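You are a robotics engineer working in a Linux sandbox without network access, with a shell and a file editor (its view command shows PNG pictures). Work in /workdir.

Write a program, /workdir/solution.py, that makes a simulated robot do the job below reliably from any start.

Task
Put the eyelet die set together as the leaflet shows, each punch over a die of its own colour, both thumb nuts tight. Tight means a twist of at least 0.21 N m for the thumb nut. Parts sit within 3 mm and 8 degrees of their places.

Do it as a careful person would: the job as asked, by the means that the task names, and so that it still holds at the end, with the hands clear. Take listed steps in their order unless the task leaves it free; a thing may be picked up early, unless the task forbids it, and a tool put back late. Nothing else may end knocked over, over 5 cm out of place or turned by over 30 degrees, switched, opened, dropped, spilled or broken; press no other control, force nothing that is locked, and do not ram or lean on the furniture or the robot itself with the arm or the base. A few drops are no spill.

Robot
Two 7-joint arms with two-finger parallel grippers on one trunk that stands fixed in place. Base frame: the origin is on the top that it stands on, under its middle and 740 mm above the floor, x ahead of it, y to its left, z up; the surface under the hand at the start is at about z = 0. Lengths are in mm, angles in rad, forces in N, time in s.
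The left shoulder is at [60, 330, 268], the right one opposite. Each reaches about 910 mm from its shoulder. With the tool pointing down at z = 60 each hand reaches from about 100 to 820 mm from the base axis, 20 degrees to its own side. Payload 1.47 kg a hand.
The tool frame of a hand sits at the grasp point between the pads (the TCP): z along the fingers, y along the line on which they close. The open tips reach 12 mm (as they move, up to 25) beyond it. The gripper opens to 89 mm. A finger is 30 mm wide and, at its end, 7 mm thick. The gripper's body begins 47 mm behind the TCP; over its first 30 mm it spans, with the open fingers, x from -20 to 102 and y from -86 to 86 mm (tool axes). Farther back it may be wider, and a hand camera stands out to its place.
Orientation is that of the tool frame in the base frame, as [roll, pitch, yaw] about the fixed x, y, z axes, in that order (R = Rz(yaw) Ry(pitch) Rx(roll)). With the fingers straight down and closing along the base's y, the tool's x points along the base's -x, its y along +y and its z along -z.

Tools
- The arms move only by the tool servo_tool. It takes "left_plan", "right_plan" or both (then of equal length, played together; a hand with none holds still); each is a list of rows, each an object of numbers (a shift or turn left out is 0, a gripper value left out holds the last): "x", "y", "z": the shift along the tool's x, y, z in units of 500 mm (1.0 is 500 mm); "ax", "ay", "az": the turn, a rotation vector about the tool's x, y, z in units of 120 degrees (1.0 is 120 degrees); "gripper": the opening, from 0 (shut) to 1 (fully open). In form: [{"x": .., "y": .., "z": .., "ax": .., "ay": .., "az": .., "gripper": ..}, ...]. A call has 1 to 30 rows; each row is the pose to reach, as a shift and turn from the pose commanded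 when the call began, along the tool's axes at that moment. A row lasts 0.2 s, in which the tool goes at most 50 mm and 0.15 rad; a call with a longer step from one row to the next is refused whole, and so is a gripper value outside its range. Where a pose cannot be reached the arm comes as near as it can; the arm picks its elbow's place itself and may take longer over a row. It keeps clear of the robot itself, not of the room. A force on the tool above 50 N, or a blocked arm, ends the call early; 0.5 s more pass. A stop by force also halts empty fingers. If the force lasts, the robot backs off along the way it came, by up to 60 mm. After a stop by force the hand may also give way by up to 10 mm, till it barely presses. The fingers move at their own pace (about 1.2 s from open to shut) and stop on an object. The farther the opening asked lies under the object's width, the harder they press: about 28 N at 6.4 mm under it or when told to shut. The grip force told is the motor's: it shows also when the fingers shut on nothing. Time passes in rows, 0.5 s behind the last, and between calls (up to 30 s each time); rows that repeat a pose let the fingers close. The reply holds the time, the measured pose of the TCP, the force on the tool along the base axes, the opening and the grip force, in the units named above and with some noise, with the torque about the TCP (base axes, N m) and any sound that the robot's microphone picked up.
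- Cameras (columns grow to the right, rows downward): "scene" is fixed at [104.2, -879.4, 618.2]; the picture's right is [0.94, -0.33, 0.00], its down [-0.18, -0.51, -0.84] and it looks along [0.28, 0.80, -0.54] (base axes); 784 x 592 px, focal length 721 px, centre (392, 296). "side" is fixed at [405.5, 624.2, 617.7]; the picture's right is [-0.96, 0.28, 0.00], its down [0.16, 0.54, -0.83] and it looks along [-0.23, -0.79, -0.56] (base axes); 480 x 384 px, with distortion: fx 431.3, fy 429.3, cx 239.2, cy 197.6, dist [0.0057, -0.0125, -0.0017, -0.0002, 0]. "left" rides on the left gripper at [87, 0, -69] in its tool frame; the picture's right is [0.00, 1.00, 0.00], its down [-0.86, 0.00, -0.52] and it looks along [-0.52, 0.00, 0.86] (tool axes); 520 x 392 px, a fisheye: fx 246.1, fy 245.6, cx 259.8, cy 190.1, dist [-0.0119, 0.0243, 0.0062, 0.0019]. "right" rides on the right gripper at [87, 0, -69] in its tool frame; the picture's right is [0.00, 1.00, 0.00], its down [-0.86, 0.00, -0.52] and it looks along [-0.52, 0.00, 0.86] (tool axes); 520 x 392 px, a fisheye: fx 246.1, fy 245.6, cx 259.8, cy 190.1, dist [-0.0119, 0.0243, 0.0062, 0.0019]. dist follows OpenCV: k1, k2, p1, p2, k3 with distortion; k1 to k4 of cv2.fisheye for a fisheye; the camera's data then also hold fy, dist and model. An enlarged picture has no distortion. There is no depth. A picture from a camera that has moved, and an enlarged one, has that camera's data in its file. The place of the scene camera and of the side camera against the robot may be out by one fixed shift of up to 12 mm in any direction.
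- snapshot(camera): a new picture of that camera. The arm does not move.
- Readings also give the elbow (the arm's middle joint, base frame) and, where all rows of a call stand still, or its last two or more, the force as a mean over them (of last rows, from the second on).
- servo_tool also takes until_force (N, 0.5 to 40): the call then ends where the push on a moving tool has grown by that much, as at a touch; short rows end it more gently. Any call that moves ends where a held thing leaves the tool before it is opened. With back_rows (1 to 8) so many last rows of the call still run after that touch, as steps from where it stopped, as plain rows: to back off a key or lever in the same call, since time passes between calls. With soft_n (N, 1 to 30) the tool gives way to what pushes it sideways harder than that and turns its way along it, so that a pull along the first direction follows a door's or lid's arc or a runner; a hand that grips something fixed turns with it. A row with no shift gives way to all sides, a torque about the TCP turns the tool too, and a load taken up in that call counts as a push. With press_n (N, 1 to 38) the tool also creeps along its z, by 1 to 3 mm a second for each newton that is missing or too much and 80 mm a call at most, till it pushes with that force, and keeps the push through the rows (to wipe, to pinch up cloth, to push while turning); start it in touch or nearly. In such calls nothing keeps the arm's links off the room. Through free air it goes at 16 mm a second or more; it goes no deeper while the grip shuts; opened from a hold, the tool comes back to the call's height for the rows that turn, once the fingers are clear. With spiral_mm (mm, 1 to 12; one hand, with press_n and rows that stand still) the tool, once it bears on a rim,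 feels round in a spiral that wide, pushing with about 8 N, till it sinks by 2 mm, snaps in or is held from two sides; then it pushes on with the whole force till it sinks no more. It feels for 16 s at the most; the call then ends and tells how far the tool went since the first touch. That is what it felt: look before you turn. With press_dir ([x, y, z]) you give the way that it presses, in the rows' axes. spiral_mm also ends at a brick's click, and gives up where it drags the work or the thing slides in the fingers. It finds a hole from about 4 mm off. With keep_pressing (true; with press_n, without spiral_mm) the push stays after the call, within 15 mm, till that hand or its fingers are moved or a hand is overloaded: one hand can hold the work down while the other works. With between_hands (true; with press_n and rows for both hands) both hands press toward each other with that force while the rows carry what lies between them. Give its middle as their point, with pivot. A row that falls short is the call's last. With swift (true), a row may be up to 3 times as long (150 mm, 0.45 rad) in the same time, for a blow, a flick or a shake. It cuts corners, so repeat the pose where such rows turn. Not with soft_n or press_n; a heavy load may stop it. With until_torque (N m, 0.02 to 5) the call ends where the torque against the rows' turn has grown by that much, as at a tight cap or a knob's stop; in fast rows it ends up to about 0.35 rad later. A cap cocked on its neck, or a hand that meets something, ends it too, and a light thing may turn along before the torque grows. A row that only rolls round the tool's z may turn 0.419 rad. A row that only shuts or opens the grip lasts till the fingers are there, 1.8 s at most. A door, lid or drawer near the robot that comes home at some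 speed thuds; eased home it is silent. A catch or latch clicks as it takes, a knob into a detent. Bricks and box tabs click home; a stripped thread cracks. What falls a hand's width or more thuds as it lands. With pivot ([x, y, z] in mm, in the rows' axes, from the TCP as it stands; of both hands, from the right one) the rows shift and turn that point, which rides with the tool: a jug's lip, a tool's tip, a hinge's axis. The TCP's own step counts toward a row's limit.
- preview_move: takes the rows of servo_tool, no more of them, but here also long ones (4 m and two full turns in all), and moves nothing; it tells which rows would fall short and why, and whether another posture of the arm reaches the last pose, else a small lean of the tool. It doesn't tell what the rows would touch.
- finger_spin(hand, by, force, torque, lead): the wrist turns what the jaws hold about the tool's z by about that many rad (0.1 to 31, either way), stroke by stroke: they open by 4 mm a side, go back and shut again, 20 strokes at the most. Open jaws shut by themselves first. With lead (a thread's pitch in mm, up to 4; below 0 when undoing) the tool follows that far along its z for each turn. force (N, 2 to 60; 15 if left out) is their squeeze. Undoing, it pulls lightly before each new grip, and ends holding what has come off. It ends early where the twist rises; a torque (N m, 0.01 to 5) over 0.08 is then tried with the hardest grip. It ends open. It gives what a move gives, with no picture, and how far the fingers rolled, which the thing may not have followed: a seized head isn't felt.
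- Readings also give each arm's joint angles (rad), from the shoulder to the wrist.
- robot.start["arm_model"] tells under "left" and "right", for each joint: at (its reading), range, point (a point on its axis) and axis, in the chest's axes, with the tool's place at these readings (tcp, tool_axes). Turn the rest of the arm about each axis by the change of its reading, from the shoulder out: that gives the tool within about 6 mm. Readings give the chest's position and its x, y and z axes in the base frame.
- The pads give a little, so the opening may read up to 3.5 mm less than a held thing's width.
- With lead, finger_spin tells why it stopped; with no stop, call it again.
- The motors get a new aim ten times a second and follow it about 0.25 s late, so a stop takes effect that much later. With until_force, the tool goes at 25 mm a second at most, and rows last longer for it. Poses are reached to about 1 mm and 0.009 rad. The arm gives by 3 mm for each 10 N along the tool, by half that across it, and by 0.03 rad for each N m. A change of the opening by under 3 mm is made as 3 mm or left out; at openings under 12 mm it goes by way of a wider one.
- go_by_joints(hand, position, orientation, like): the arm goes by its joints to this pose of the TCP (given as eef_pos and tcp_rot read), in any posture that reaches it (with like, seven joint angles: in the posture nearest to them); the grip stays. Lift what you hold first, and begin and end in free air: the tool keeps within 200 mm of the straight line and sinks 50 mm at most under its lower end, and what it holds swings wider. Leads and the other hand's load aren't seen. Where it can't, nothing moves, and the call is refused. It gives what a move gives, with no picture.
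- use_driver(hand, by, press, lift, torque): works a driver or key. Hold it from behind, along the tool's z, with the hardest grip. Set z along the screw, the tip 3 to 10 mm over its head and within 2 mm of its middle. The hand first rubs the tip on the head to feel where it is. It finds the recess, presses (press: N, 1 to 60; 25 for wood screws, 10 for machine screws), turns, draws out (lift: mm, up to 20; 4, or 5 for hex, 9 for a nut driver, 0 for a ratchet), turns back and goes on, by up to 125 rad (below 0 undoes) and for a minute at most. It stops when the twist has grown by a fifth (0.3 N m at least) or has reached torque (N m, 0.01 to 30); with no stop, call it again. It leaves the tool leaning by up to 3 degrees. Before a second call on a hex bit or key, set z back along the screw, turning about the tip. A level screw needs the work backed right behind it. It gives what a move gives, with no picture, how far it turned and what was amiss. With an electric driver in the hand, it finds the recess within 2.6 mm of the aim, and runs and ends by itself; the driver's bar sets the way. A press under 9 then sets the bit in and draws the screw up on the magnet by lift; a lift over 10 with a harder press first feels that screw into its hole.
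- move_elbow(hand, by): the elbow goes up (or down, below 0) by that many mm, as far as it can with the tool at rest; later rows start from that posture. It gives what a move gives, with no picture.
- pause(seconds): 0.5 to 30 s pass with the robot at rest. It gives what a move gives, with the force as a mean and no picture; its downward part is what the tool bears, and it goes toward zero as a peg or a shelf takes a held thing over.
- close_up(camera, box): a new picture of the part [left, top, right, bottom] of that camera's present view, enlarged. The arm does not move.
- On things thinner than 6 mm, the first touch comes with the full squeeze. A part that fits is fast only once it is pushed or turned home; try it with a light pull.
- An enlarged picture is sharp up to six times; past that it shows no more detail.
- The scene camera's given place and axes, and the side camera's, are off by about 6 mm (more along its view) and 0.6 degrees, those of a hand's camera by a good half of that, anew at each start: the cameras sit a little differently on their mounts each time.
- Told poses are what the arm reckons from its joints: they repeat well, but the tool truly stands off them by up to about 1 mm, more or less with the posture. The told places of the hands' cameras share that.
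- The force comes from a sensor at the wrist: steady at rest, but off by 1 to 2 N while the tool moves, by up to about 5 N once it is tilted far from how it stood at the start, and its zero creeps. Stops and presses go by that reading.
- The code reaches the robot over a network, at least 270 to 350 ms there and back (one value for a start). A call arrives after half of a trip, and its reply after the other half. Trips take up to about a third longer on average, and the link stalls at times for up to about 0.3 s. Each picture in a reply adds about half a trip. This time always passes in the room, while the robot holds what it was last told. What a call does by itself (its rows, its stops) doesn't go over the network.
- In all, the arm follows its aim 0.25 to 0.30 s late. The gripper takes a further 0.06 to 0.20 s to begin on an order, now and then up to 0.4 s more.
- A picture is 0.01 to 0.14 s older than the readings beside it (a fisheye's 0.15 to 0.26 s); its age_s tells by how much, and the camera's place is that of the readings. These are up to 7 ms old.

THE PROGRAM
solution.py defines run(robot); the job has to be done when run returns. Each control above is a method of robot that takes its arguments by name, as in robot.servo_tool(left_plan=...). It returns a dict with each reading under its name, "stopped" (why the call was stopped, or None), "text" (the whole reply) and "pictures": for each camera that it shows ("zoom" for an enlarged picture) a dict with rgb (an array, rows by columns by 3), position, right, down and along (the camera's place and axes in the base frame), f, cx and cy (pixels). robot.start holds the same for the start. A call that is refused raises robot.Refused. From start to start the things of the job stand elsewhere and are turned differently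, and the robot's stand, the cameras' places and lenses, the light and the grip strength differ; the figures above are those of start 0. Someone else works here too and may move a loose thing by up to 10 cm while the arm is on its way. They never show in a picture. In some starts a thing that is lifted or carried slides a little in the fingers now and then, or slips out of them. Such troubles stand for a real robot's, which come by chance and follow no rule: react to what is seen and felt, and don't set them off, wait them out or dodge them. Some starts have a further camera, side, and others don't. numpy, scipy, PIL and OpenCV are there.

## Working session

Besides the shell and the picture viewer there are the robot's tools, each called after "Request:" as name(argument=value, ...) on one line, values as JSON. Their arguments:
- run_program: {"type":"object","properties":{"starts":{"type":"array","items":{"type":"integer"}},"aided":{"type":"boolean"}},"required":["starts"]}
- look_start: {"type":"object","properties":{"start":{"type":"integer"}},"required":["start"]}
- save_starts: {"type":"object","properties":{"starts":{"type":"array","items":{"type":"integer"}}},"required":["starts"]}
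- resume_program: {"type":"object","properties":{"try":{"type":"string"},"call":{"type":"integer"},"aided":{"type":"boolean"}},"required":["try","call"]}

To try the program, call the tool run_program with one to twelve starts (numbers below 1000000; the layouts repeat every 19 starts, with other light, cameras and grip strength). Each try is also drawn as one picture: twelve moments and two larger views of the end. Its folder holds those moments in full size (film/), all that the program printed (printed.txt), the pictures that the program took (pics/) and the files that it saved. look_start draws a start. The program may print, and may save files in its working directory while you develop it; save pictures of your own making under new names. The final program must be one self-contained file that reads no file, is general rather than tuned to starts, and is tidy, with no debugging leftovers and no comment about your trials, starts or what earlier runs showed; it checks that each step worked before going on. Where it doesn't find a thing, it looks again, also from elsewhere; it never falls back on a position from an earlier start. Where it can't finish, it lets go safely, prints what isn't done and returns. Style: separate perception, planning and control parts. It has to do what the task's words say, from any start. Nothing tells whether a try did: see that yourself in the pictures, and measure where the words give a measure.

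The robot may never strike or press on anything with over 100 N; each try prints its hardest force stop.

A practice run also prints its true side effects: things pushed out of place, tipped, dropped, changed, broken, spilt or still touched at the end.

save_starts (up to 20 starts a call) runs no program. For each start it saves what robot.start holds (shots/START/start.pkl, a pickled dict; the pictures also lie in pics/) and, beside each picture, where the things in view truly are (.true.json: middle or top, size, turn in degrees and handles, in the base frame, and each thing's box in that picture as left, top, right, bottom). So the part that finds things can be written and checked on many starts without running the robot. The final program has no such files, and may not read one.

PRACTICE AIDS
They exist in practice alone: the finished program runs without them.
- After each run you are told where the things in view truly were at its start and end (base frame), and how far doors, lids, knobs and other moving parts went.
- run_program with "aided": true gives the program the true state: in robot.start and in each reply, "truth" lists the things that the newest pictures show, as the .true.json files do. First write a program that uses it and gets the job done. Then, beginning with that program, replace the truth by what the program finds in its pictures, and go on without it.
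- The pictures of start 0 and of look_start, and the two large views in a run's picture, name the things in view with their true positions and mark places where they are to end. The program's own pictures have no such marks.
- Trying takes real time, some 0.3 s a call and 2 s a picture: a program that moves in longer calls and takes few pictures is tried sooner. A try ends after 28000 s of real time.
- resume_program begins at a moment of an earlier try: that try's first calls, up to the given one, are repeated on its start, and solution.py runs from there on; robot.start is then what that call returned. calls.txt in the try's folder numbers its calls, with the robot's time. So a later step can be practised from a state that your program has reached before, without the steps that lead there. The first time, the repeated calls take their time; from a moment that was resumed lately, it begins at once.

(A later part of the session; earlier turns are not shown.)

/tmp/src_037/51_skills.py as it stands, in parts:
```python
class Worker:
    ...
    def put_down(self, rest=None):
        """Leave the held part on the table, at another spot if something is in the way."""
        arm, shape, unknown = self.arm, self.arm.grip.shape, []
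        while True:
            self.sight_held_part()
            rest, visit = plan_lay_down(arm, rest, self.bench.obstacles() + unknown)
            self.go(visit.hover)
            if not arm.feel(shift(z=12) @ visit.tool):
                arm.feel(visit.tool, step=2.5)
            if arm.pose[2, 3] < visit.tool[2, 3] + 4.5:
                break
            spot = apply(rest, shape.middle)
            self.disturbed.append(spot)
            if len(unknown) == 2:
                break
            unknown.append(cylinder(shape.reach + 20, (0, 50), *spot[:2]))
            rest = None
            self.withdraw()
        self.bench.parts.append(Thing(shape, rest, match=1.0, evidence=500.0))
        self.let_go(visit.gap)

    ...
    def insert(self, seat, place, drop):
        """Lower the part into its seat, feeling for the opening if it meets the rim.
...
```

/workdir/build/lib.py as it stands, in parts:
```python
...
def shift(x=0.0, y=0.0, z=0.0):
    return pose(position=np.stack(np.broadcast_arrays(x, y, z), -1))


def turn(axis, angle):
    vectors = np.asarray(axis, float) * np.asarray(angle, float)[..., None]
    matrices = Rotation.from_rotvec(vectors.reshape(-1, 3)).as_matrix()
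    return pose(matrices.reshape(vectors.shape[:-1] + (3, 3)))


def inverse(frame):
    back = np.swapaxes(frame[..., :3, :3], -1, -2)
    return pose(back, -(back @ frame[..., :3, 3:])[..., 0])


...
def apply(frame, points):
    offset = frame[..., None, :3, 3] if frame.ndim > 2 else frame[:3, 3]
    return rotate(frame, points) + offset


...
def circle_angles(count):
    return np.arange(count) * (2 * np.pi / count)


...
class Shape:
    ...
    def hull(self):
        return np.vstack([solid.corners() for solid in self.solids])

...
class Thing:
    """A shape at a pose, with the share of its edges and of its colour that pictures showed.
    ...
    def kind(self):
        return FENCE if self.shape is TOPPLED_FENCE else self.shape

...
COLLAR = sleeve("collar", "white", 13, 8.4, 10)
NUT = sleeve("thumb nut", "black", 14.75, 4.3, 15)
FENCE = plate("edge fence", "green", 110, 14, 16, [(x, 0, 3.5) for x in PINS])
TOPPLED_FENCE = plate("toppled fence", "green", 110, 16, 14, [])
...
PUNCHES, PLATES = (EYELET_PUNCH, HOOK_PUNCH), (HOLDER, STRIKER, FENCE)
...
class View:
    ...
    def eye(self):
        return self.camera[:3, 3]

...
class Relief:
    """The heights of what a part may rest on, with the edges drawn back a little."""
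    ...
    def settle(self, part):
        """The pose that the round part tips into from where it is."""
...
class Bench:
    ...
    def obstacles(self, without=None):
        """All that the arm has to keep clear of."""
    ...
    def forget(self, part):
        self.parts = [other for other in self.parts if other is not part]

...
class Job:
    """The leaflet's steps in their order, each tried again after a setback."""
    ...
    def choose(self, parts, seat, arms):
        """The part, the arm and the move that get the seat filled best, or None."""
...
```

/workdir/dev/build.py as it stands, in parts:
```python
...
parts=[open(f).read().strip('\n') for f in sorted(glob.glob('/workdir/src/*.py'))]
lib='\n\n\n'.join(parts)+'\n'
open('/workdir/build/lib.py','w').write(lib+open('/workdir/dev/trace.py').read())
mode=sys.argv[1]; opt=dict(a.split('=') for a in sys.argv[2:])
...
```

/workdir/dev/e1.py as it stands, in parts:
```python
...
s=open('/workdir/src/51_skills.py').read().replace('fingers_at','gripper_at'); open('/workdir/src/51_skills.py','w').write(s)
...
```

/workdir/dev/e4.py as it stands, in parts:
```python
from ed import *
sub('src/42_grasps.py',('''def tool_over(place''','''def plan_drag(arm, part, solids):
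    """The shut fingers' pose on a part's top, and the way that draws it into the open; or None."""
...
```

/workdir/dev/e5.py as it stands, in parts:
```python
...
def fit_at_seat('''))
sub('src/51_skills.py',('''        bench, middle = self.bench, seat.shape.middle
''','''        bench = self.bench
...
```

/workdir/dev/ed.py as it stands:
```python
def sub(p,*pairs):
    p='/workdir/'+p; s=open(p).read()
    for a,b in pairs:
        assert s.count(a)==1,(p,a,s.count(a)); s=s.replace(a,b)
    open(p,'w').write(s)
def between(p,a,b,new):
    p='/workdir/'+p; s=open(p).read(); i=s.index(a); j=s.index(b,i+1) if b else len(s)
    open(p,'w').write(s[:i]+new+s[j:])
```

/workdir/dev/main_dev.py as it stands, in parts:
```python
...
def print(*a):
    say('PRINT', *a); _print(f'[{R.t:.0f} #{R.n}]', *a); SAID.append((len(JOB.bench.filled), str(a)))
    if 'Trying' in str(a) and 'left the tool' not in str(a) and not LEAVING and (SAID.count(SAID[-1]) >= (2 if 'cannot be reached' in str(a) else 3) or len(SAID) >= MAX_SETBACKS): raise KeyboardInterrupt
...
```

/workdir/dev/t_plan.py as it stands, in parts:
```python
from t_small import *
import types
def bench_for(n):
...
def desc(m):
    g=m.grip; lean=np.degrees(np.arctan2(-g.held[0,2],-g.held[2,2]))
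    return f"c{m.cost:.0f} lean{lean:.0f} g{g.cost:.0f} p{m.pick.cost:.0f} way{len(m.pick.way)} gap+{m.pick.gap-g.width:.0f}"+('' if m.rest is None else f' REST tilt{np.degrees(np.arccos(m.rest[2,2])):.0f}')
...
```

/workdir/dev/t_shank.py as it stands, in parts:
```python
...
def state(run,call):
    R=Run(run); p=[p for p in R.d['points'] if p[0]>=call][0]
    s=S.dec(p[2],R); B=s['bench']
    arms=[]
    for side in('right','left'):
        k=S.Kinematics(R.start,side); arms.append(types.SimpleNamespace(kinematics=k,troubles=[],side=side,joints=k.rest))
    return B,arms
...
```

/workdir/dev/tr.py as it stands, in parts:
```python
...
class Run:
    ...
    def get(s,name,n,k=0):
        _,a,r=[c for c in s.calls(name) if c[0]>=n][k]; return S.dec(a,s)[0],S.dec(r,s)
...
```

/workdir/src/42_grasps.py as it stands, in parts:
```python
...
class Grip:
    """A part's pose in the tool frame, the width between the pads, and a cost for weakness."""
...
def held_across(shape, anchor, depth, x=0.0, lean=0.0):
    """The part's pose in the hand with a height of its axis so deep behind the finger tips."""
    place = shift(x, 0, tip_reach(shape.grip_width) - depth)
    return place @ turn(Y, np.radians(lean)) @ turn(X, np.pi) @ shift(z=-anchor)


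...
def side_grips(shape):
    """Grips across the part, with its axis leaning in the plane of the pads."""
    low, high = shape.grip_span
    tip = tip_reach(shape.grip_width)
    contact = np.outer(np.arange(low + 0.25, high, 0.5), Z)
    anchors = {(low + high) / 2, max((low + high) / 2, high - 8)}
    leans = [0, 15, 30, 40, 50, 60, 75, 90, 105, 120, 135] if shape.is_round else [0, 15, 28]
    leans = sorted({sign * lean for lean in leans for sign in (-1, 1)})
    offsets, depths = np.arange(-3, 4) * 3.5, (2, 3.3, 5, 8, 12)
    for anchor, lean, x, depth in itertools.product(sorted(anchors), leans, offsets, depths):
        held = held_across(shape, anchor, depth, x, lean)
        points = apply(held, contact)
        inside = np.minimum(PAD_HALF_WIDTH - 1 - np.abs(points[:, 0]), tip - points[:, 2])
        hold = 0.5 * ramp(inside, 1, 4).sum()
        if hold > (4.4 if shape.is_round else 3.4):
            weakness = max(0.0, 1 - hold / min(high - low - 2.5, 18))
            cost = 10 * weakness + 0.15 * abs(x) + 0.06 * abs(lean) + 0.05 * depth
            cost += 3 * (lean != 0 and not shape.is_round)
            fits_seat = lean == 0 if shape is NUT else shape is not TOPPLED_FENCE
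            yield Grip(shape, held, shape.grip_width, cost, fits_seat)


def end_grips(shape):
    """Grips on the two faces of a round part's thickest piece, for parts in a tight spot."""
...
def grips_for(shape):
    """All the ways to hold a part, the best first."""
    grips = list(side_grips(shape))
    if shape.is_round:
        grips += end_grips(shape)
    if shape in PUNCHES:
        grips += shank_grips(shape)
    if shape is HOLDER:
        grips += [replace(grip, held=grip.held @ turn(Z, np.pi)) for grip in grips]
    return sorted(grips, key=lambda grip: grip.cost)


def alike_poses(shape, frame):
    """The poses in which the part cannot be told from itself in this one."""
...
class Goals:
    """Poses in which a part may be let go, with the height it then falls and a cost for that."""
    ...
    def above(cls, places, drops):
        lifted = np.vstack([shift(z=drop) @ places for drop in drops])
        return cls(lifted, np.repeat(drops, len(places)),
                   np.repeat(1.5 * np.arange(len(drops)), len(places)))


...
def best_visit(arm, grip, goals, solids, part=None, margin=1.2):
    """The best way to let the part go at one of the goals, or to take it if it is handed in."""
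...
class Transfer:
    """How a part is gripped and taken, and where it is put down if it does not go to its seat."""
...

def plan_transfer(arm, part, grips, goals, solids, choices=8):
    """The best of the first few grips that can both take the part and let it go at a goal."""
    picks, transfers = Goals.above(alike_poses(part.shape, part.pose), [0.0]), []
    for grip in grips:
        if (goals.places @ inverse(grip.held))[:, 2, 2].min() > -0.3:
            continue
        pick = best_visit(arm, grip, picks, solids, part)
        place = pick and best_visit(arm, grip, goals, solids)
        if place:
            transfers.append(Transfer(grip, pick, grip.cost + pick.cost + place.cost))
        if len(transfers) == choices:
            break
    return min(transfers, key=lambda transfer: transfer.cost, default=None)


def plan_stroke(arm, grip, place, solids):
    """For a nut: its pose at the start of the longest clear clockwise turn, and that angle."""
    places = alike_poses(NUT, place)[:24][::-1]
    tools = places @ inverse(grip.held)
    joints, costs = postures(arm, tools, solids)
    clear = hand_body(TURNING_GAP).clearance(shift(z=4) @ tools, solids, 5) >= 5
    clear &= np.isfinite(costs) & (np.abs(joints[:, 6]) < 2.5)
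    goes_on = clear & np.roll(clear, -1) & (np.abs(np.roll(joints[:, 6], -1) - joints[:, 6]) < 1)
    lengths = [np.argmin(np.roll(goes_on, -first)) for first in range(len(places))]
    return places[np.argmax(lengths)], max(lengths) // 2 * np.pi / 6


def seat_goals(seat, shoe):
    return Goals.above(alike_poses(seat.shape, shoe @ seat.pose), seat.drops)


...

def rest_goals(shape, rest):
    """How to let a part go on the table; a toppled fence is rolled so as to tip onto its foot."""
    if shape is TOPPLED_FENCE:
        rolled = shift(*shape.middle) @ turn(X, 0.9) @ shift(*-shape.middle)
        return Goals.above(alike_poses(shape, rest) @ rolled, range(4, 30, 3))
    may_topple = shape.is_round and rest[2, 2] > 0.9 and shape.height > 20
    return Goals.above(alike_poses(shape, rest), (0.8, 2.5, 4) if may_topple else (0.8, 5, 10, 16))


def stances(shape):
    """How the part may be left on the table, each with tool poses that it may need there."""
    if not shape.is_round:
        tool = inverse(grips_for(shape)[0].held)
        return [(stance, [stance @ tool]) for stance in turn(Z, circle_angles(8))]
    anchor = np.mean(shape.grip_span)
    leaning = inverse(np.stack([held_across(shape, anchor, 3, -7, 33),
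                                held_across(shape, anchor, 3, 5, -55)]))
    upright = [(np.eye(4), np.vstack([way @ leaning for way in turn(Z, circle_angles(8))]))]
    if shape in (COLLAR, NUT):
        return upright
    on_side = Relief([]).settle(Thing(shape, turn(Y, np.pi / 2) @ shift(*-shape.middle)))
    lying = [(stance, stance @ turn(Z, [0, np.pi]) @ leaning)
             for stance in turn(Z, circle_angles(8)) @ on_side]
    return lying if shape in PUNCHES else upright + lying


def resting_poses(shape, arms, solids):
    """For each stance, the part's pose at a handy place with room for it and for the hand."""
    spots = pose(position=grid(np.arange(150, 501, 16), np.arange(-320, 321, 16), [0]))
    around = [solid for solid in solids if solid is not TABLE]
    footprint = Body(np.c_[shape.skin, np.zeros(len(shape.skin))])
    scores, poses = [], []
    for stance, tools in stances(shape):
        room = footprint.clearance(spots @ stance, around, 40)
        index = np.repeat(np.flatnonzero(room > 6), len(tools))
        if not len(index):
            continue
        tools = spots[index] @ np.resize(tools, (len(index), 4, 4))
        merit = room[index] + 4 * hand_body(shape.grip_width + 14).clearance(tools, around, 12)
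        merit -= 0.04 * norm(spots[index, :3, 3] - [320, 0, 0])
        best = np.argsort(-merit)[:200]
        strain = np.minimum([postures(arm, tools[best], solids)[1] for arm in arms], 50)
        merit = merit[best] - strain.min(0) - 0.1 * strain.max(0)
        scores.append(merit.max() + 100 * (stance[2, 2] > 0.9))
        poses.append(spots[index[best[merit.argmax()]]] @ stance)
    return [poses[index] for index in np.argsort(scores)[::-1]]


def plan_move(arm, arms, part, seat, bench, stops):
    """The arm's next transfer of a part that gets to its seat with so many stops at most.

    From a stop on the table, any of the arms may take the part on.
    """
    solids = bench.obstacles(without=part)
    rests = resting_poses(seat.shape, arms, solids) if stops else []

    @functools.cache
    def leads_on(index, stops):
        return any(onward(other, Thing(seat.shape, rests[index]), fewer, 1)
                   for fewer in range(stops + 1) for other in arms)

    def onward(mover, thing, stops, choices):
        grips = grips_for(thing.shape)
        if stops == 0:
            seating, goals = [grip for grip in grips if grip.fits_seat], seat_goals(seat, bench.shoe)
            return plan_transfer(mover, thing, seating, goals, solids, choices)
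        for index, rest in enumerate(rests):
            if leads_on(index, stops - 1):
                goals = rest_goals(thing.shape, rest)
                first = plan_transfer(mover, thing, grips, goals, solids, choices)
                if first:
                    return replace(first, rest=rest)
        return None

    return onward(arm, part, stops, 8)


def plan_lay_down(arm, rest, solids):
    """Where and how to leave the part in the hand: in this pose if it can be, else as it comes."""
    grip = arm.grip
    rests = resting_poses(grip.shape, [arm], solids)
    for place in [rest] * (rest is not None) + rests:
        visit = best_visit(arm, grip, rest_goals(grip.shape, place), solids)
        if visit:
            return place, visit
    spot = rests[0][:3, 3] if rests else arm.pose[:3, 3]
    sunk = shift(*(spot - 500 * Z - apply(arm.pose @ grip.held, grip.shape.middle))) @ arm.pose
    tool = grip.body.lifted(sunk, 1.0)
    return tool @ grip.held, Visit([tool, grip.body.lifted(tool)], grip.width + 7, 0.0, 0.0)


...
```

View /workdir/view/m.png

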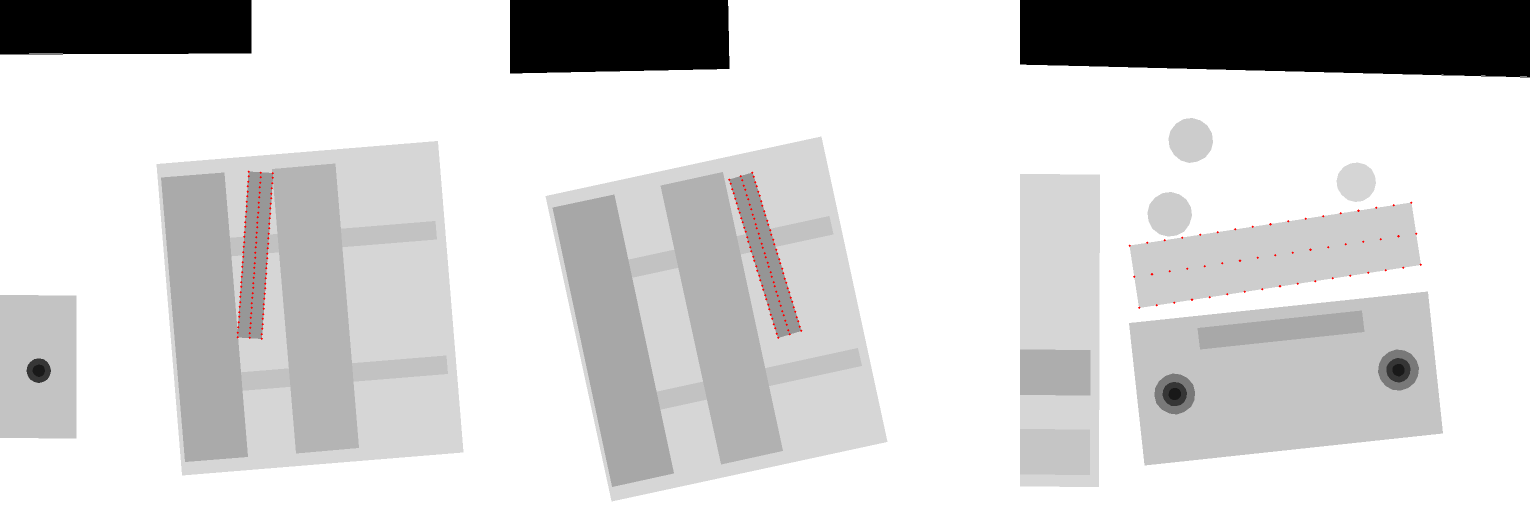

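```bash
cd /workdir && cat src/10_geometry.py | sed -n 75,163p; cat dev/t_drop.py | head -30; cat dev/t_against.py; cat dev/par.sh; nproc
```

```text
def direction(tilt, heading):
    tilt, heading = np.broadcast_arrays(tilt, heading)
    level = np.sin(tilt)
    return np.stack([level * np.cos(heading), level * np.sin(heading), np.cos(tilt)], -1)


def circle_angles(count):
    return np.arange(count) * (2 * np.pi / count)


def grid(*axes):
    return np.stack(np.meshgrid(*axes, indexing="ij"), -1).reshape(-1, len(axes)).astype(float)


@dataclass
class Solid:
    """A box, or a cylinder about z when the radius is given.  A floor is meant to be neared."""

    frame: np.ndarray
    half: np.ndarray
    radius: float = 0.0
    floor: bool = False

    def moved(self, frame):
        return Solid(frame @ self.frame, self.half, self.radius, self.floor)

    def grown(self, margin):
        return replace(self, half=self.half + margin)

    def distance(self, points):
        local = (points - self.frame[:3, 3]) @ self.frame[:3, :3]
        x, y, z = (np.abs(local[..., i]) - self.half[i] for i in range(3))
        side = np.hypot(np.maximum(x, 0), np.maximum(y, 0)) + np.minimum(np.maximum(x, y), 0)
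        side -= self.radius
        return np.hypot(np.maximum(side, 0), np.maximum(z, 0)) + np.minimum(np.maximum(side, z), 0)

    def corners(self):
        rim = direction(np.pi / 2, circle_angles(16)) * self.radius if self.radius else np.zeros(3)
        ends = grid([-1, 1], [-1, 1], [-1, 1]) * self.half
        return apply(self.frame, np.unique((ends[:, None] + rim).reshape(-1, 3), axis=0))

    def hides(self, eye, points, margin):
        """Whether the solid, grown by the margin, lies between the eye and each point."""
        sides = direction(np.pi / 2, circle_angles(16 if self.radius else 4))
        normals = np.vstack([sides, Z, -Z])
        reach = np.abs(normals) @ self.half + self.radius * norm(normals[:, :2]) + margin
        local = inverse(self.frame)
        start = apply(local, points) @ normals.T - reach
        slope = normals @ apply(local, eye) - reach - start
        crossing = -start / np.where(np.abs(slope) < 1e-9, 1e-9, slope)
        enter = np.where(slope < -1e-9, crossing, 0).max(-1)
        leave = np.where(slope < -1e-9, 1, crossing).min(-1)
        return np.maximum(enter, 0) < np.minimum(leave, 1)


def box(x, y, z, floor=False):
    """A box from its (low, high) spans."""
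    spans = np.array([x, y, z], float)
    return Solid(pose(position=spans.mean(1)), (spans[:, 1] - spans[:, 0]) / 2, floor=floor)


def cylinder(radius, z, x=0.0, y=0.0):
    return Solid(shift(x, y, (z[0] + z[1]) / 2), np.array([0, 0, (z[1] - z[0]) / 2]), radius)


def bar(start, end, radius):
    """A cylinder from one point to another."""
    start, end = np.asarray(start, float), np.asarray(end, float)
    frame = frame_along(end - start, [0.3, 0.5, 0.8], (start + end) / 2)
    return Solid(frame, np.array([0, 0, norm(end - start) / 2]), radius)


def near_solids(solids, point, distance):
    return [solid for solid in solids if solid.distance(point) < distance]


def square_around(point, half_width):
    return [(middle - half_width, middle + half_width) for middle in point[:2]]


def lies_within(point, area):
    return all(low <= value <= high for value, (low, high) in zip(point, area))


def levelled(frame):
    """The pose set down flat on the table."""
    return frame_along(Z, frame[:3, 0], frame[:3, 3] * [1, 1, 0])
from t_plan import *
def stage(n,k):
    B,arms=bench_for(n)
    for seat in S.SEATS[:k]:
        P=B.candidates(seat)
        if P: B.forget(P[0])
        B.filled+=(seat,)
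    return B,arms
def case(n,seed):
    rng=np.random.default_rng(seed*100+n)
    k=rng.choice([0,1,2,3,5,6,8,9,10,11,13,14,15,16]); seat=S.SEATS[k]; B,arms=stage(n,k)
    old=B.candidates(seat)[0]; B.forget(old); shape=seat.shape; relief=S.Relief(B.standing)
    while True:
        f=rng.choice([0,0,rng.uniform()]); p=old.centre*(1-f)+f*B.shoe[:3,3]+rng.normal(0,45,3)
        tl=rng.choice([0,90,90,180] if shape.height<30 else [90]*5+[180]) if shape.height>16 else rng.choice([0,0,0,90])
        T=S.frame_along(S.direction(np.radians(tl),rng.uniform(0,6.3)),[.3,.2,1]); T=S.shift(*(p-S.apply(T,shape.middle)))@T
        t=S.Thing(shape,T,.8,1,200); t.pose=relief.settle(t); pts=S.apply(t.pose,shape.skin)
        if abs(tilt(t)-tl)<25 and t.centre[2]<45 and t.centre[0]>30 and min(s.distance(pts).min() for s in B.obstacles())>-1 and np.ptp(relief.under(pts))<(1 if rng.uniform()<.8 else 12): break
    B.parts.append(t); return B,arms,seat,t
if __name__=='__main__':
  for n in map(int,sys.argv[1:]):
    for seed in range(6):
        B,arms,seat,t=case(n,seed); J=S.Job.__new__(S.Job); J.bench=B; J.worker=types.SimpleNamespace(arms=arms,arm=arms[0]); t0=time.time()
        p,a,m=J.choose([t],seat,arms) or (t,None,None); dt=time.time()-t0
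        if m is None or dt>15: print(f"{n}/{seed} {seat.shape.name} at{t.centre} tilt{tilt(t):.0f}: {(a.side[0]+' '+desc(m)) if m else 'NONE'} {dt:.0f}s")
from t_drop import *
def against(n,seed):
    for k in range(50):
        B,arms,seat,t=case(n,seed*50+k+1000); rng=np.random.default_rng(seed*977+n+k)
        if t.centre[2]>16 and t.shape is not S.SPRING or t.centre[2]>23: continue
        walls=[s for s in B.obstacles(without=t) if s is not S.TABLE]
        pts=S.apply(t.pose,t.shape.skin)
        if pts[:,2].min()>1.5: continue
        d=S.direction(np.pi/2,rng.uniform(0,6.3))
        for step in range(0,70):
            if min(s.distance(pts+step*d).min() for s in walls)<0.8:
                t.pose=S.shift(*(step*d))@t.pose; return B,arms,seat,t
if __name__=='__main__':
  for n in map(int,sys.argv[1:]):
    for seed in range(5):
        B,arms,seat,t=against(n,seed); J=S.Job.__new__(S.Job); J.bench=B; J.worker=types.SimpleNamespace(arms=arms,arm=arms[0]); t0=time.time()
        p,a,m=J.choose([t],seat,arms) or (t,None,None); dt=time.time()-t0
        drag='' if m else 'drag '+str([ (d:=S.plan_drag(a,t,B.obstacles(without=t))) and d[1] for a in arms])
        print(f"{n}/{seed} {seat.shape.name} at{t.centre} tilt{tilt(t):.0f}: {(a.side[0]+' '+desc(m)) if m else 'NONE'} {dt:.0f}s",drag)
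#!/bin/bash
# par.sh script [layouts...] : one process for each layout, two at a time
s=$1; shift; L="$@"; [ -z "$L" ] && L=$(seq 0 18)
rm -f /tmp/par_*.txt
echo $L | tr ' ' '\n' | OMP_NUM_THREADS=1 OPENBLAS_NUM_THREADS=1 xargs -P2 -I{} sh -c "python3 $s {} > /tmp/par_{}.txt 2>&1"
for n in $L; do cat /tmp/par_$n.txt; done
2
```

```bash
cd /workdir && cat src/50_arm.py; cat src/41_routes.py
```

```text
# ======================================================================================
# Control
# ======================================================================================

class Setback(Exception):
    """A step did not go as planned; the job takes a new look and tries again."""


class OutOfReach(Setback):
    """The arm has not got to where it was to go, but it has met nothing."""


def thinned(start, tools, step, step_angle):
    """The indices of as few of the finely spaced poses as keep each step within the limits."""
    kept, last = [], start
    for index, following in enumerate(tools[1:]):
        if differ(last, following, step, step_angle):
            kept.append(index)
            last = tools[index]
    return kept + [len(tools) - 1]


class Arm:
    """One arm with its gripper and its camera."""

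    STEP, STEP_ANGLE, ROWS = 45.0, 0.14, 30
    SHIFT_UNIT, TURN_UNIT, GAP_UNIT = 500.0, 2 * np.pi / 3, 88.7
    TOUCH = 6.0

    def __init__(self, robot, side):
        self.robot, self.side = robot, side
        self.kinematics, self.camera = Kinematics(robot.start, side), Camera()
        outward = np.sign(self.kinematics.shoulder[1])
        self.park = frame_along(-Z, [1, outward, 0], (270, 750 * outward, 310))
        self.grip, self.troubles = None, []
        self.read(robot.start)

    @property
    def body(self):
        return self.grip.body if self.grip else hand_body(min(round(self.gap), FULL_GAP))

    @property
    def holds(self):
        return self.grip is not None and abs(self.gap - self.grip.width) < 3.5

    def read(self, reply):
        def value(name):
            return np.array(reply[f"{self.side}_{name}"], float)

        rotation = Rotation.from_euler("xyz", value("tcp_rot")).as_matrix()
        self.pose, self.joints = pose(rotation, value("eef_pos")), value("joint angles")
        self.force, self.moment = value("ft_force"), value("moment")
        self.gap = float(value("finger_gap"))
        return reply["stopped"]

    def send(self, rows, gap=None, **options):
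        """One call of the servo.  Returns whether a guard among the options ended it."""
        if gap is not None:
            rows[0]["gripper"] = min(gap / self.GAP_UNIT, 1.0)
        stopped = self.read(self.robot.servo_tool(**{f"{self.side}_plan": rows}, **options))
        if stopped and not (options and "asked" in stopped):
            raise Setback(stopped)
        return bool(stopped)

    def play(self, tools, **options):
        """One row for each pose.  Returns whether a guard ended the motion."""
        for first in range(0, len(tools), self.ROWS):
            changes = inverse(self.pose) @ np.stack(tools[first:first + self.ROWS])
            twists = np.hstack([changes[:, :3, 3] / self.SHIFT_UNIT,
                                rotation_vector(changes) / self.TURN_UNIT])
            rows = [dict(zip(("x", "y", "z", "ax", "ay", "az"), row)) for row in twists.tolist()]
            if self.send(rows, **options):
                return True
            self.arrive(tools[first + len(rows) - 1])
        return False

    def arrive(self, goal):
        """Wait for an arm that lags behind."""
        for _ in range(3):
            if differ(self.pose, goal, 2, 0.015):
                self.send([{"x": 0.0}])
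        if differ(self.pose, goal, 6, 0.05):
            self.troubles.append(goal)
            raise OutOfReach("the arm fell short")

    def move(self, *targets, step=STEP, **options):
        """Go in straight lines through the targets."""
        return self.play([tool for start, end in zip((self.pose,) + targets, targets)
                          for tool in between(start, end, step, self.STEP_ANGLE)], **options)

    def feel(self, target, step=5.0):
        """Go slowly toward the target; returns whether the hand met something on the way."""
        return self.move(target, step=step, until_force=self.TOUCH)

    def screw(self, angle, step, **options):
        """Follow a thread along the fingers' axis; returns whether a guard ended the turn."""
        angles = np.linspace(0, angle, int(abs(angle) / step) + 2)[1:].tolist()
        return self.send([{"az": a / self.TURN_UNIT, "z": a * THREAD_LEAD / self.SHIFT_UNIT}
                          for a in angles], **options)

    def set_gap(self, gap):
        self.send([{"x": 0.0}], gap=gap)

    def follow(self, route):
        """Go along a planned route; an empty hand with much room makes large turns by joints."""
        if route.posture is not None and not self.grip:
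            turning = np.abs(route.posture - self.joints)[[2, 6]] > (0.4, 1.2)
            if turning.any() and self.swing(route.tools[-1], route.posture):
                self.move(route.tools[-1])
                return
        tools = route.tools
        while len(tools):
            stops = thinned(self.pose, tools, self.STEP - 5, self.STEP_ANGLE - 0.01)[:self.ROWS - 4]
            self.move(*tools[stops])
            tools = tools[stops[-1] + 1:]

    def swing(self, tool, posture):
        """Go to the pose by the joints; returns whether the robot would."""
        angles = Rotation.from_matrix(tool[:3, :3]).as_euler("xyz")
        try:
            stopped = self.read(self.robot.go_by_joints(
                hand=self.side, position=tool[:3, 3].tolist(), orientation=angles.tolist(),
                like=posture.tolist()))
        except self.robot.Refused:
            return False
        if stopped:
            raise Setback(stopped)
        return True

    def raise_elbow(self):
        """Bring an elbow that has sagged back up to where the plans take it to be."""
        upright, regular = self.kinematics.solve(self.pose[None])
        planned, actual = self.kinematics.chain(np.vstack([upright, self.joints]))[1][:, 3, 2]
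        if regular[0] and planned - actual > 50:
            with contextlib.suppress(self.robot.Refused):
                self.read(self.robot.move_elbow(hand=self.side, by=planned - actual))

    def view(self, target, half_width):
        """An enlarged picture of the space around the target."""
        lens = self.robot.start["pictures"][self.side]
        sight = apply(inverse(self.pose @ CAMERA), target)
        angle = np.arctan2(norm(sight[:2]), sight[2])
        middle = np.array([lens["cx"], lens["cy"]]) + lens["f"] * angle * unit(sight[:2])
        half = lens["f"] * min(np.arctan2(half_width, norm(sight)), np.clip(0.9 - angle, 0.3, 0.65))
        middle = np.clip(middle, half, np.array(lens["rgb"].shape[1::-1]) - half)
        reply = self.robot.close_up(camera=self.side, box=[*(middle - half), *(middle + half)])
        return View(reply["pictures"]["zoom"], self.pose, self.camera, norm(sight))
class Body:
    """Spheres that move as one, bundled so that far bundles can be skipped."""

    def __init__(self, spheres):
        self.spheres = spheres
        labels = np.unique(np.round(spheres[:, :3] / 50), axis=0, return_inverse=True)[1].ravel()
        groups = [spheres[labels == label] for label in range(labels.max() + 1)]
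        self.bundles = np.stack([np.resize(group[first:first + 12], (12, 4))
                                 for group in groups for first in range(0, len(group), 12)])
        self.centres = self.bundles[..., :3].mean(1)
        spread = norm(self.bundles[..., :3] - self.centres[:, None])
        self.extents = (spread + self.bundles[..., 3]).max(1)

    def clearance(self, frames, solids, enough):
        """The free distance to the solids in each of the frames, counted up to what is enough."""
        centres = apply(frames, self.centres)
        least = np.full(len(frames), float(enough))
        for solid in solids:
            near = solid.distance(centres) - self.extents < least[:, None]
            frame, bundle = np.nonzero(near & (least[:, None] > 0))
            if len(frame):
                spheres = self.bundles[bundle]
                gaps = solid.distance(apply(frames[frame], spheres[..., :3])) - spheres[..., 3]
                np.minimum.at(least, frame, gaps.min(1))
        return least

    def lifted(self, frame, height=TRAVEL_HEIGHT):
        """The frame raised until the lowest point is at the height."""
        lowest = np.min(apply(frame, self.spheres[:, :3])[:, 2] - self.spheres[:, 3])
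        return shift(z=max(0.0, height - lowest)) @ frame


@functools.lru_cache(maxsize=None)
def hand_body(gap):
    return Body(hand_spheres(gap))


def between(start, end, step, step_angle):
    """Poses on the straight way from start to end, without the start."""
    change = inverse(start) @ end
    twist = np.r_[change[:3, 3], rotation_vector(change)]
    count = int(max(norm(twist[:3]) / step, norm(twist[3:]) / step_angle)) + 1
    return [start @ from_twist(twist * (index + 1) / count) for index in range(count)]


def forearm_clearance(arm, joints, solids):
    """The joints' limits keep the forearm off the arm's own base, so that is left out."""
    solids = [solid for solid in solids + arm.kinematics.other_arm
              if norm(solid.frame[:2, 3] - arm.kinematics.shoulder[:2]) > 10]
    _, points, _ = arm.kinematics.chain(joints)
    spheres = np.concatenate([np.linspace(points[:, 3], points[:, 4], 6, axis=1)[:, 1:],
                              points[:, 6:] + 0.5 * (points[:, 4:5] - points[:, 6:])], 1)
    return np.min([solid.distance(spheres).min(1) for solid in solids], 0) - 50


def effort(joints, other):
    """About how many seconds it takes to go from one posture to another."""
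    return norm((joints - other) * [2.0, 1.5, 0.0, 1.5, 1.0, 1.0, 1.0])


def postures(arm, tools, solids):
    """Joint angles for the tool poses, and a cost for each, counted like seconds.

    The cost is infinite out of reach.  It is high where the arm is folded up, stretched out,
    rolled to its end or hemmed in, and near poses that have led to trouble.
    """
    if not len(tools):
        return np.zeros((0, 7)), np.zeros(0)
    joints, reached = arm.kinematics.solve(tools)
    folded = np.maximum(-0.9 - joints[:, 1], 0) + ramp(joints[:, 3], 2.9, 3.15) ** 2
    stretched = np.maximum(1.0 - joints[:, 3], 0)
    costs = 10 * (folded + stretched) + 5 * np.maximum(np.abs(joints[:, 6]) - 2.2, 0)
    for troubled in arm.troubles:
        costs += 12 * ~differ(troubled, tools, 25, 0.35)
    room = hand_body(40).clearance(tools, arm.kinematics.other_arm, 60)
    reached &= (room > 0) & (forearm_clearance(arm, joints, solids) > 8)
    return joints, np.where(reached, costs + 12 * ramp(room, 60, 0), np.inf)


@dataclass
class Route:
    """Finely spaced tool poses, and the last posture if there is room to simply swing to it."""

    tools: np.ndarray
    posture: np.ndarray = None


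def detours(start, goal, body):
    """Lists of stops between two poses: none, higher up, and by the middle of the bench."""
    yield []
    for height in (170, 240):
        yield [body.lifted(start, height), body.lifted(goal, height)]
    for x, facing in itertools.product((330, 260, 400), (goal, start)):
        hub = frame_along(-Z, facing[:3, 0], (x, 0.25 * (start[1, 3] + goal[1, 3]), 270))
        yield [hub]
        yield [body.lifted(start, 200), hub, body.lifted(goal, 200)]
        yield [shift(x=80) @ start, hub, shift(x=80) @ goal]


def plan_route(arm, goal, body, solids, margin=12.0):
    """A clear way through joint space to the goal, high above the loose parts, or None.

    It starts from the arm's own posture or, failing that, from the one with the elbow up.
    """
    def clearances(tools):
        return np.array([body.clearance(tools, group, 60).min() for group in groups])

    groups = solids, arm.kinematics.other_arm, [HEADROOM]
    least = np.minimum(margin, clearances(np.stack([arm.pose, goal])) - 2)
    upright, regular = arm.kinematics.solve(arm.pose[None])
    firsts = [arm.joints, *upright[regular]]
    for stops, first in itertools.product(detours(arm.pose, goal, body), firsts):
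        joints, reached = arm.kinematics.solve(np.stack(stops + [goal]))
        corners = np.vstack([first, joints[reached]])
        if not reached[-1]:
            return None
        steps = np.vstack([np.linspace(a, b, int(np.abs(b - a).max() / 0.03) + 2)[1:]
                           for a, b in zip(corners, corners[1:])])
        tools = arm.kinematics.chain(steps)[0]
        free, forearm = clearances(tools), forearm_clearance(arm, steps, solids)
        if (free > least).all() and forearm.min() > min(-5, forearm[0] - 5):
            tools[-1] = goal
            roomy = not stops and first is arm.joints and free.min() > 50
            return Route(tools, joints[-1] if roomy else None)
    return None


def camera_poses(target, distance, tilts):
    """Tool poses that show the target above the fingers, and the directions they look from."""
    sights = np.vstack([direction(tilt, circle_angles(8 if tilt else 1)) for tilt in tilts])
    sights = np.repeat(sights, 16, axis=0)
    rolls = direction(np.pi / 2, np.resize(circle_angles(16), len(sights)))
    eyes = frame_along(-sights, rolls, target + distance * sights)
    return eyes @ inverse(shift(*CAMERA[:3, 3]) @ turn(Y, -0.245)), sights


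def out_of_sight(target, tools, solids):
    """For each tool pose: whether something stands between its camera and the target."""
    screens = [solid for solid in solids if not solid.floor and solid.distance(target) > 12]
    return hidden(screens, target, (tools @ CAMERA)[:, :3, 3], 8.0)


def plan_looks(arm, target, distance, count, solids, body, varied=False):
    """Tool poses for pictures of the target from well separated directions, in a handy order.

    Varied pictures also differ in the turn of the hand.
    """
    tools, sights = camera_poses(target, distance, (0.0, 0.24, 0.48, 0.7))
    usable = body.clearance(tools, solids + [HEADROOM], 25) > 18
    tools, sights = tools[usable], sights[usable]
    joints, costs = postures(arm, tools, solids)
    slant = np.arccos(sights[:, 2])
    costs += 6 * slant if count == 1 else 8 * np.maximum(slant - 0.5, 0)
    costs += 50 * out_of_sight(target, tools, solids)
    chosen, posture = [], arm.joints
    while len(chosen) < count and np.isfinite(costs).any():
        best = np.argmin(costs + effort(joints, posture))
        chosen.append(tools[best])
        posture = joints[best]
        costs[sights @ sights[best] > np.cos(0.44)] = np.inf
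        if varied:
            costs[np.abs(joints[:, 6] - posture[6]) < 0.9] = np.inf
    return chosen
```

```bash
cd /workdir && cp -r src /tmp/src_038 && cat > /tmp/e.py <<'E'
import sys; sys.path.insert(0,'/workdir/dev')
from ed import *
P='src/42_grasps.py'
sub(P,
("""    leans = [0, 15, 30, 40, 50, 60, 75, 90, 105, 120, 135] if shape.is_round else [0, 15, 28]
""","""    leans = [0, 15, 30, 40, 50, 60, 75, 90, 105, 120, 135] if shape.is_round else [0, 15, 28, 45]
"""),
("""            fits_seat = lean == 0 if shape is NUT else shape is not TOPPLED_FENCE
            yield Grip(shape, held, shape.grip_width, cost, fits_seat)
""","""            most_lean = {NUT: 0, TOPPLED_FENCE: -1}.get(shape, 180 if shape.is_round else 30)
            yield Grip(shape, held, shape.grip_width, cost, abs(lean) <= most_lean)
"""),
("""@functools.lru_cache(maxsize=None)
def grips_for(shape):""","""def off_centre_grips(grips):
    \"\"\"Some of a plate's grips moved toward its ends, for when its middle is hemmed in.\"\"\"
    for grip, along in itertools.product(grips[::2], (-22, 22, -42, 42)):
        yield replace(grip, held=grip.held @ shift(x=along), cost=grip.cost + 8 + 0.1 * abs(along),
                      fits_seat=False)


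@functools.lru_cache(maxsize=None)
def grips_for(shape):"""),
("""    if shape.is_round:
        grips += end_grips(shape)
""","""    grips += end_grips(shape) if shape.is_round else off_centre_grips(grips[:])
"""))
between(P,'def plan_transfer(','def plan_stroke(','')
between(P,'def rest_goals(','def resting_poses(','''def rest_goals(shape, rest):
    may_topple = np.ptp(apply(rest, shape.skin)[:, 2]) > 1.18 * shape.grip_width
    return Goals.above(alike_poses(shape, rest), (0.8, 2.5, 4) if may_topple else (0.8, 5, 10, 16))


def left_at(shape, rest):
    """The part once it is let go; a toppled fence on its end is a fence seen from the side."""
    if shape is TOPPLED_FENCE and abs(rest[2, 0]) > 0.9:
        shape, rest = FENCE, rest @ shift(*shape.middle) @ turn(X, np.pi / 2) @ shift(*-FENCE.middle)
    return Thing(shape, rest, match=1.0, evidence=500.0)


def stances(shape):
    """How the part may be left on the table, each with tool poses that it may need there.

    The hand has no room to roll a toppled fence back, so that is stood on its end in between.
    """
    headings, anchor = turn(Z, circle_angles(8)), np.mean(shape.grip_span)
    if shape is TOPPLED_FENCE:
        on_end = shift(z=shape.hull[:, 0].max()) @ turn(Y, np.pi / 2) @ shift(*-shape.middle)
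        tool = inverse(held_across(shape, anchor, 3, lean=-45))
        return [(stance, [stance @ tool]) for stance in headings @ on_end]
    if not shape.is_round:
        return [(stance, [stance @ inverse(grips_for(shape)[0].held)]) for stance in headings]
    leaning = inverse(np.stack([held_across(shape, anchor, 3, -7, 33),
                                held_across(shape, anchor, 3, 5, -55)]))
    upright = [(np.eye(4), np.vstack([heading @ leaning for heading in headings]))]
    if shape in (COLLAR, NUT):
        return upright
    on_side = Relief([]).settle(Thing(shape, turn(Y, np.pi / 2) @ shift(*-shape.middle)))
    lying = [(stance, stance @ turn(Z, [0, np.pi]) @ leaning) for stance in headings @ on_side]
    return lying if shape in PUNCHES else upright + lying


''')
between(P,'def plan_move(','def plan_lay_down(','''def plan_move(arm, arms, part, seat, bench, stops):
    """The arm's next transfer of a part that gets to its seat with so many stops at most.

    From a stop on the table, any of the arms may take the part on.
    """
    solids = bench.obstacles(without=part)

    @functools.cache
    def rests(shape):
        return [(rest, left_at(shape, rest)) for rest in resting_poses(shape, arms, solids)]

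    @functools.cache
    def taking(mover, thing, grip):
        places = Goals.above(alike_poses(thing.shape, thing.pose), [0.0])
        return best_visit(mover, grip, places, solids, thing)

    def transfers(mover, thing, goals, rest):
        for grip in grips_for(thing.shape):
            points_down = (goals.places @ inverse(grip.held))[:, 2, 2].min() < -0.3
            pick = points_down and (grip.fits_seat or rest is not None) and taking(mover, thing, grip)
            place = pick and best_visit(mover, grip, goals, solids)
            if place:
                yield Transfer(grip, pick, grip.cost + pick.cost + place.cost, rest)

    @functools.cache
    def leads_on(thing, stops):
        return any(onward(other, thing, fewer, 1) for fewer in range(stops + 1) for other in arms)

    def onward(mover, thing, stops, choices):
        targets = ((rest_goals(thing.shape, rest), rest) for rest, left in rests(thing.shape)
                   if leads_on(left, stops - 1)) if stops else [(seat_goals(seat, bench.shoe), None)]
        for goals, rest in targets:
            first_few = list(itertools.islice(transfers(mover, thing, goals, rest), choices))
            if first_few:
                return min(first_few, key=lambda transfer: transfer.cost)
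        return None

    return onward(arm, part, stops, 8)


''')
sub('src/51_skills.py',("self.bench.parts.append(Thing(shape, rest, match=1.0, evidence=500.0))","self.bench.parts.append(left_at(shape, rest))"))
E
python3 /tmp/e.py; sed -n 1,30p dev/ed.py; python3 dev/build.py lib; cd dev; sed -i 's/types.SimpleNamespace(kinematics=k/FakeArm(kinematics=k/' t_plan.py t_shank.py; sed -i 's/^import types$/import types\nclass FakeArm:\n    def __init__(s,**k): vars(s).update(k)/' t_plan.py; cat > t_state.py <<'E'
from t_shank import *
def chain(B,arms,part,seat):
    out=[]
    for k in range(4):
        J=S.Job.__new__(S.Job); J.bench=B; J.worker=types.SimpleNamespace(arms=arms,arm=arms[0]); t0=time.time()
        p,a,m=J.choose([part],seat,arms) or (part,None,None)
        out.append(f"{part.shape.name}: {(a.side+' '+desc(m)+f' along{S.inverse(m.grip.held)[0,3]:.0f}') if m else 'NONE'} {time.time()-t0:.0f}s")
        if not m or m.rest is None: break
        B.forget(part); part=S.left_at(part.shape,m.rest); B.parts.append(part)
    return out
if __name__=='__main__':
    print({s.name:len(S.grips_for(s)) for s in S.PLATES+(S.TOPPLED_FENCE,)+S.ROUND_PARTS})
    for run,call,name in (('038_start56',117,'edge fence'),('038_start57',117,'edge fence'),('038_start59',233,'edge fence'),('038_start58',212,'punch holder')):
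        B,arms=state(run,call)
        part=[p for p in B.parts if p.kind.name==name][0]; seat=[s for s in S.SEATS if s.shape is part.kind][0]
        print(run,*chain(B,arms,part,seat),sep='\n   ')
E
python3 t_state.py
```

```text
def sub(p,*pairs):
    p='/workdir/'+p; s=open(p).read()
    for a,b in pairs:
        assert s.count(a)==1,(p,a,s.count(a)); s=s.replace(a,b)
    open(p,'w').write(s)
def between(p,a,b,new):
    p='/workdir/'+p; s=open(p).read(); i=s.index(a); j=s.index(b,i+1) if b else len(s)
    open(p,'w').write(s[:i]+new+s[j:])
{'punch holder': 1462, 'striker plate': 683, 'edge fence': 731, 'toppled fence': 731, 'eyelet die': 681, 'hook die': 671, 'eyelet punch': 705, 'hook punch': 705, 'spring': 1418, 'collar': 619, 'thumb nut': 711}
038_start56
   toppled fence: right c30 lean28 g22 p3 way2 gap+8 REST tilt90 along56 87s
   edge fence: left c39 lean45 g7 p14 way2 gap+14 REST tilt0 along4 11s
   edge fence: right c4 lean-0 g2 p1 way2 gap+14 along-0 1s
038_start57
   toppled fence: right c33 lean-45 g24 p6 way2 gap+14 REST tilt90 along-51 74s
   edge fence: right c16 lean28 g5 p6 way2 gap+14 REST tilt0 along8 5s
   edge fence: right c4 lean-0 g2 p1 way2 gap+14 along-0 1s
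038_start59
   toppled fence: right c19 lean-45 g12 p4 way2 gap+14 REST tilt90 along-9 52s
   edge fence: right c17 lean-45 g6 p2 way2 gap+14 REST tilt0 along-12 9s
   edge fence: right c12 lean-0 g2 p1 way2 gap+14 along-0 1s
038_start58
   punch holder: NONE 10s
```

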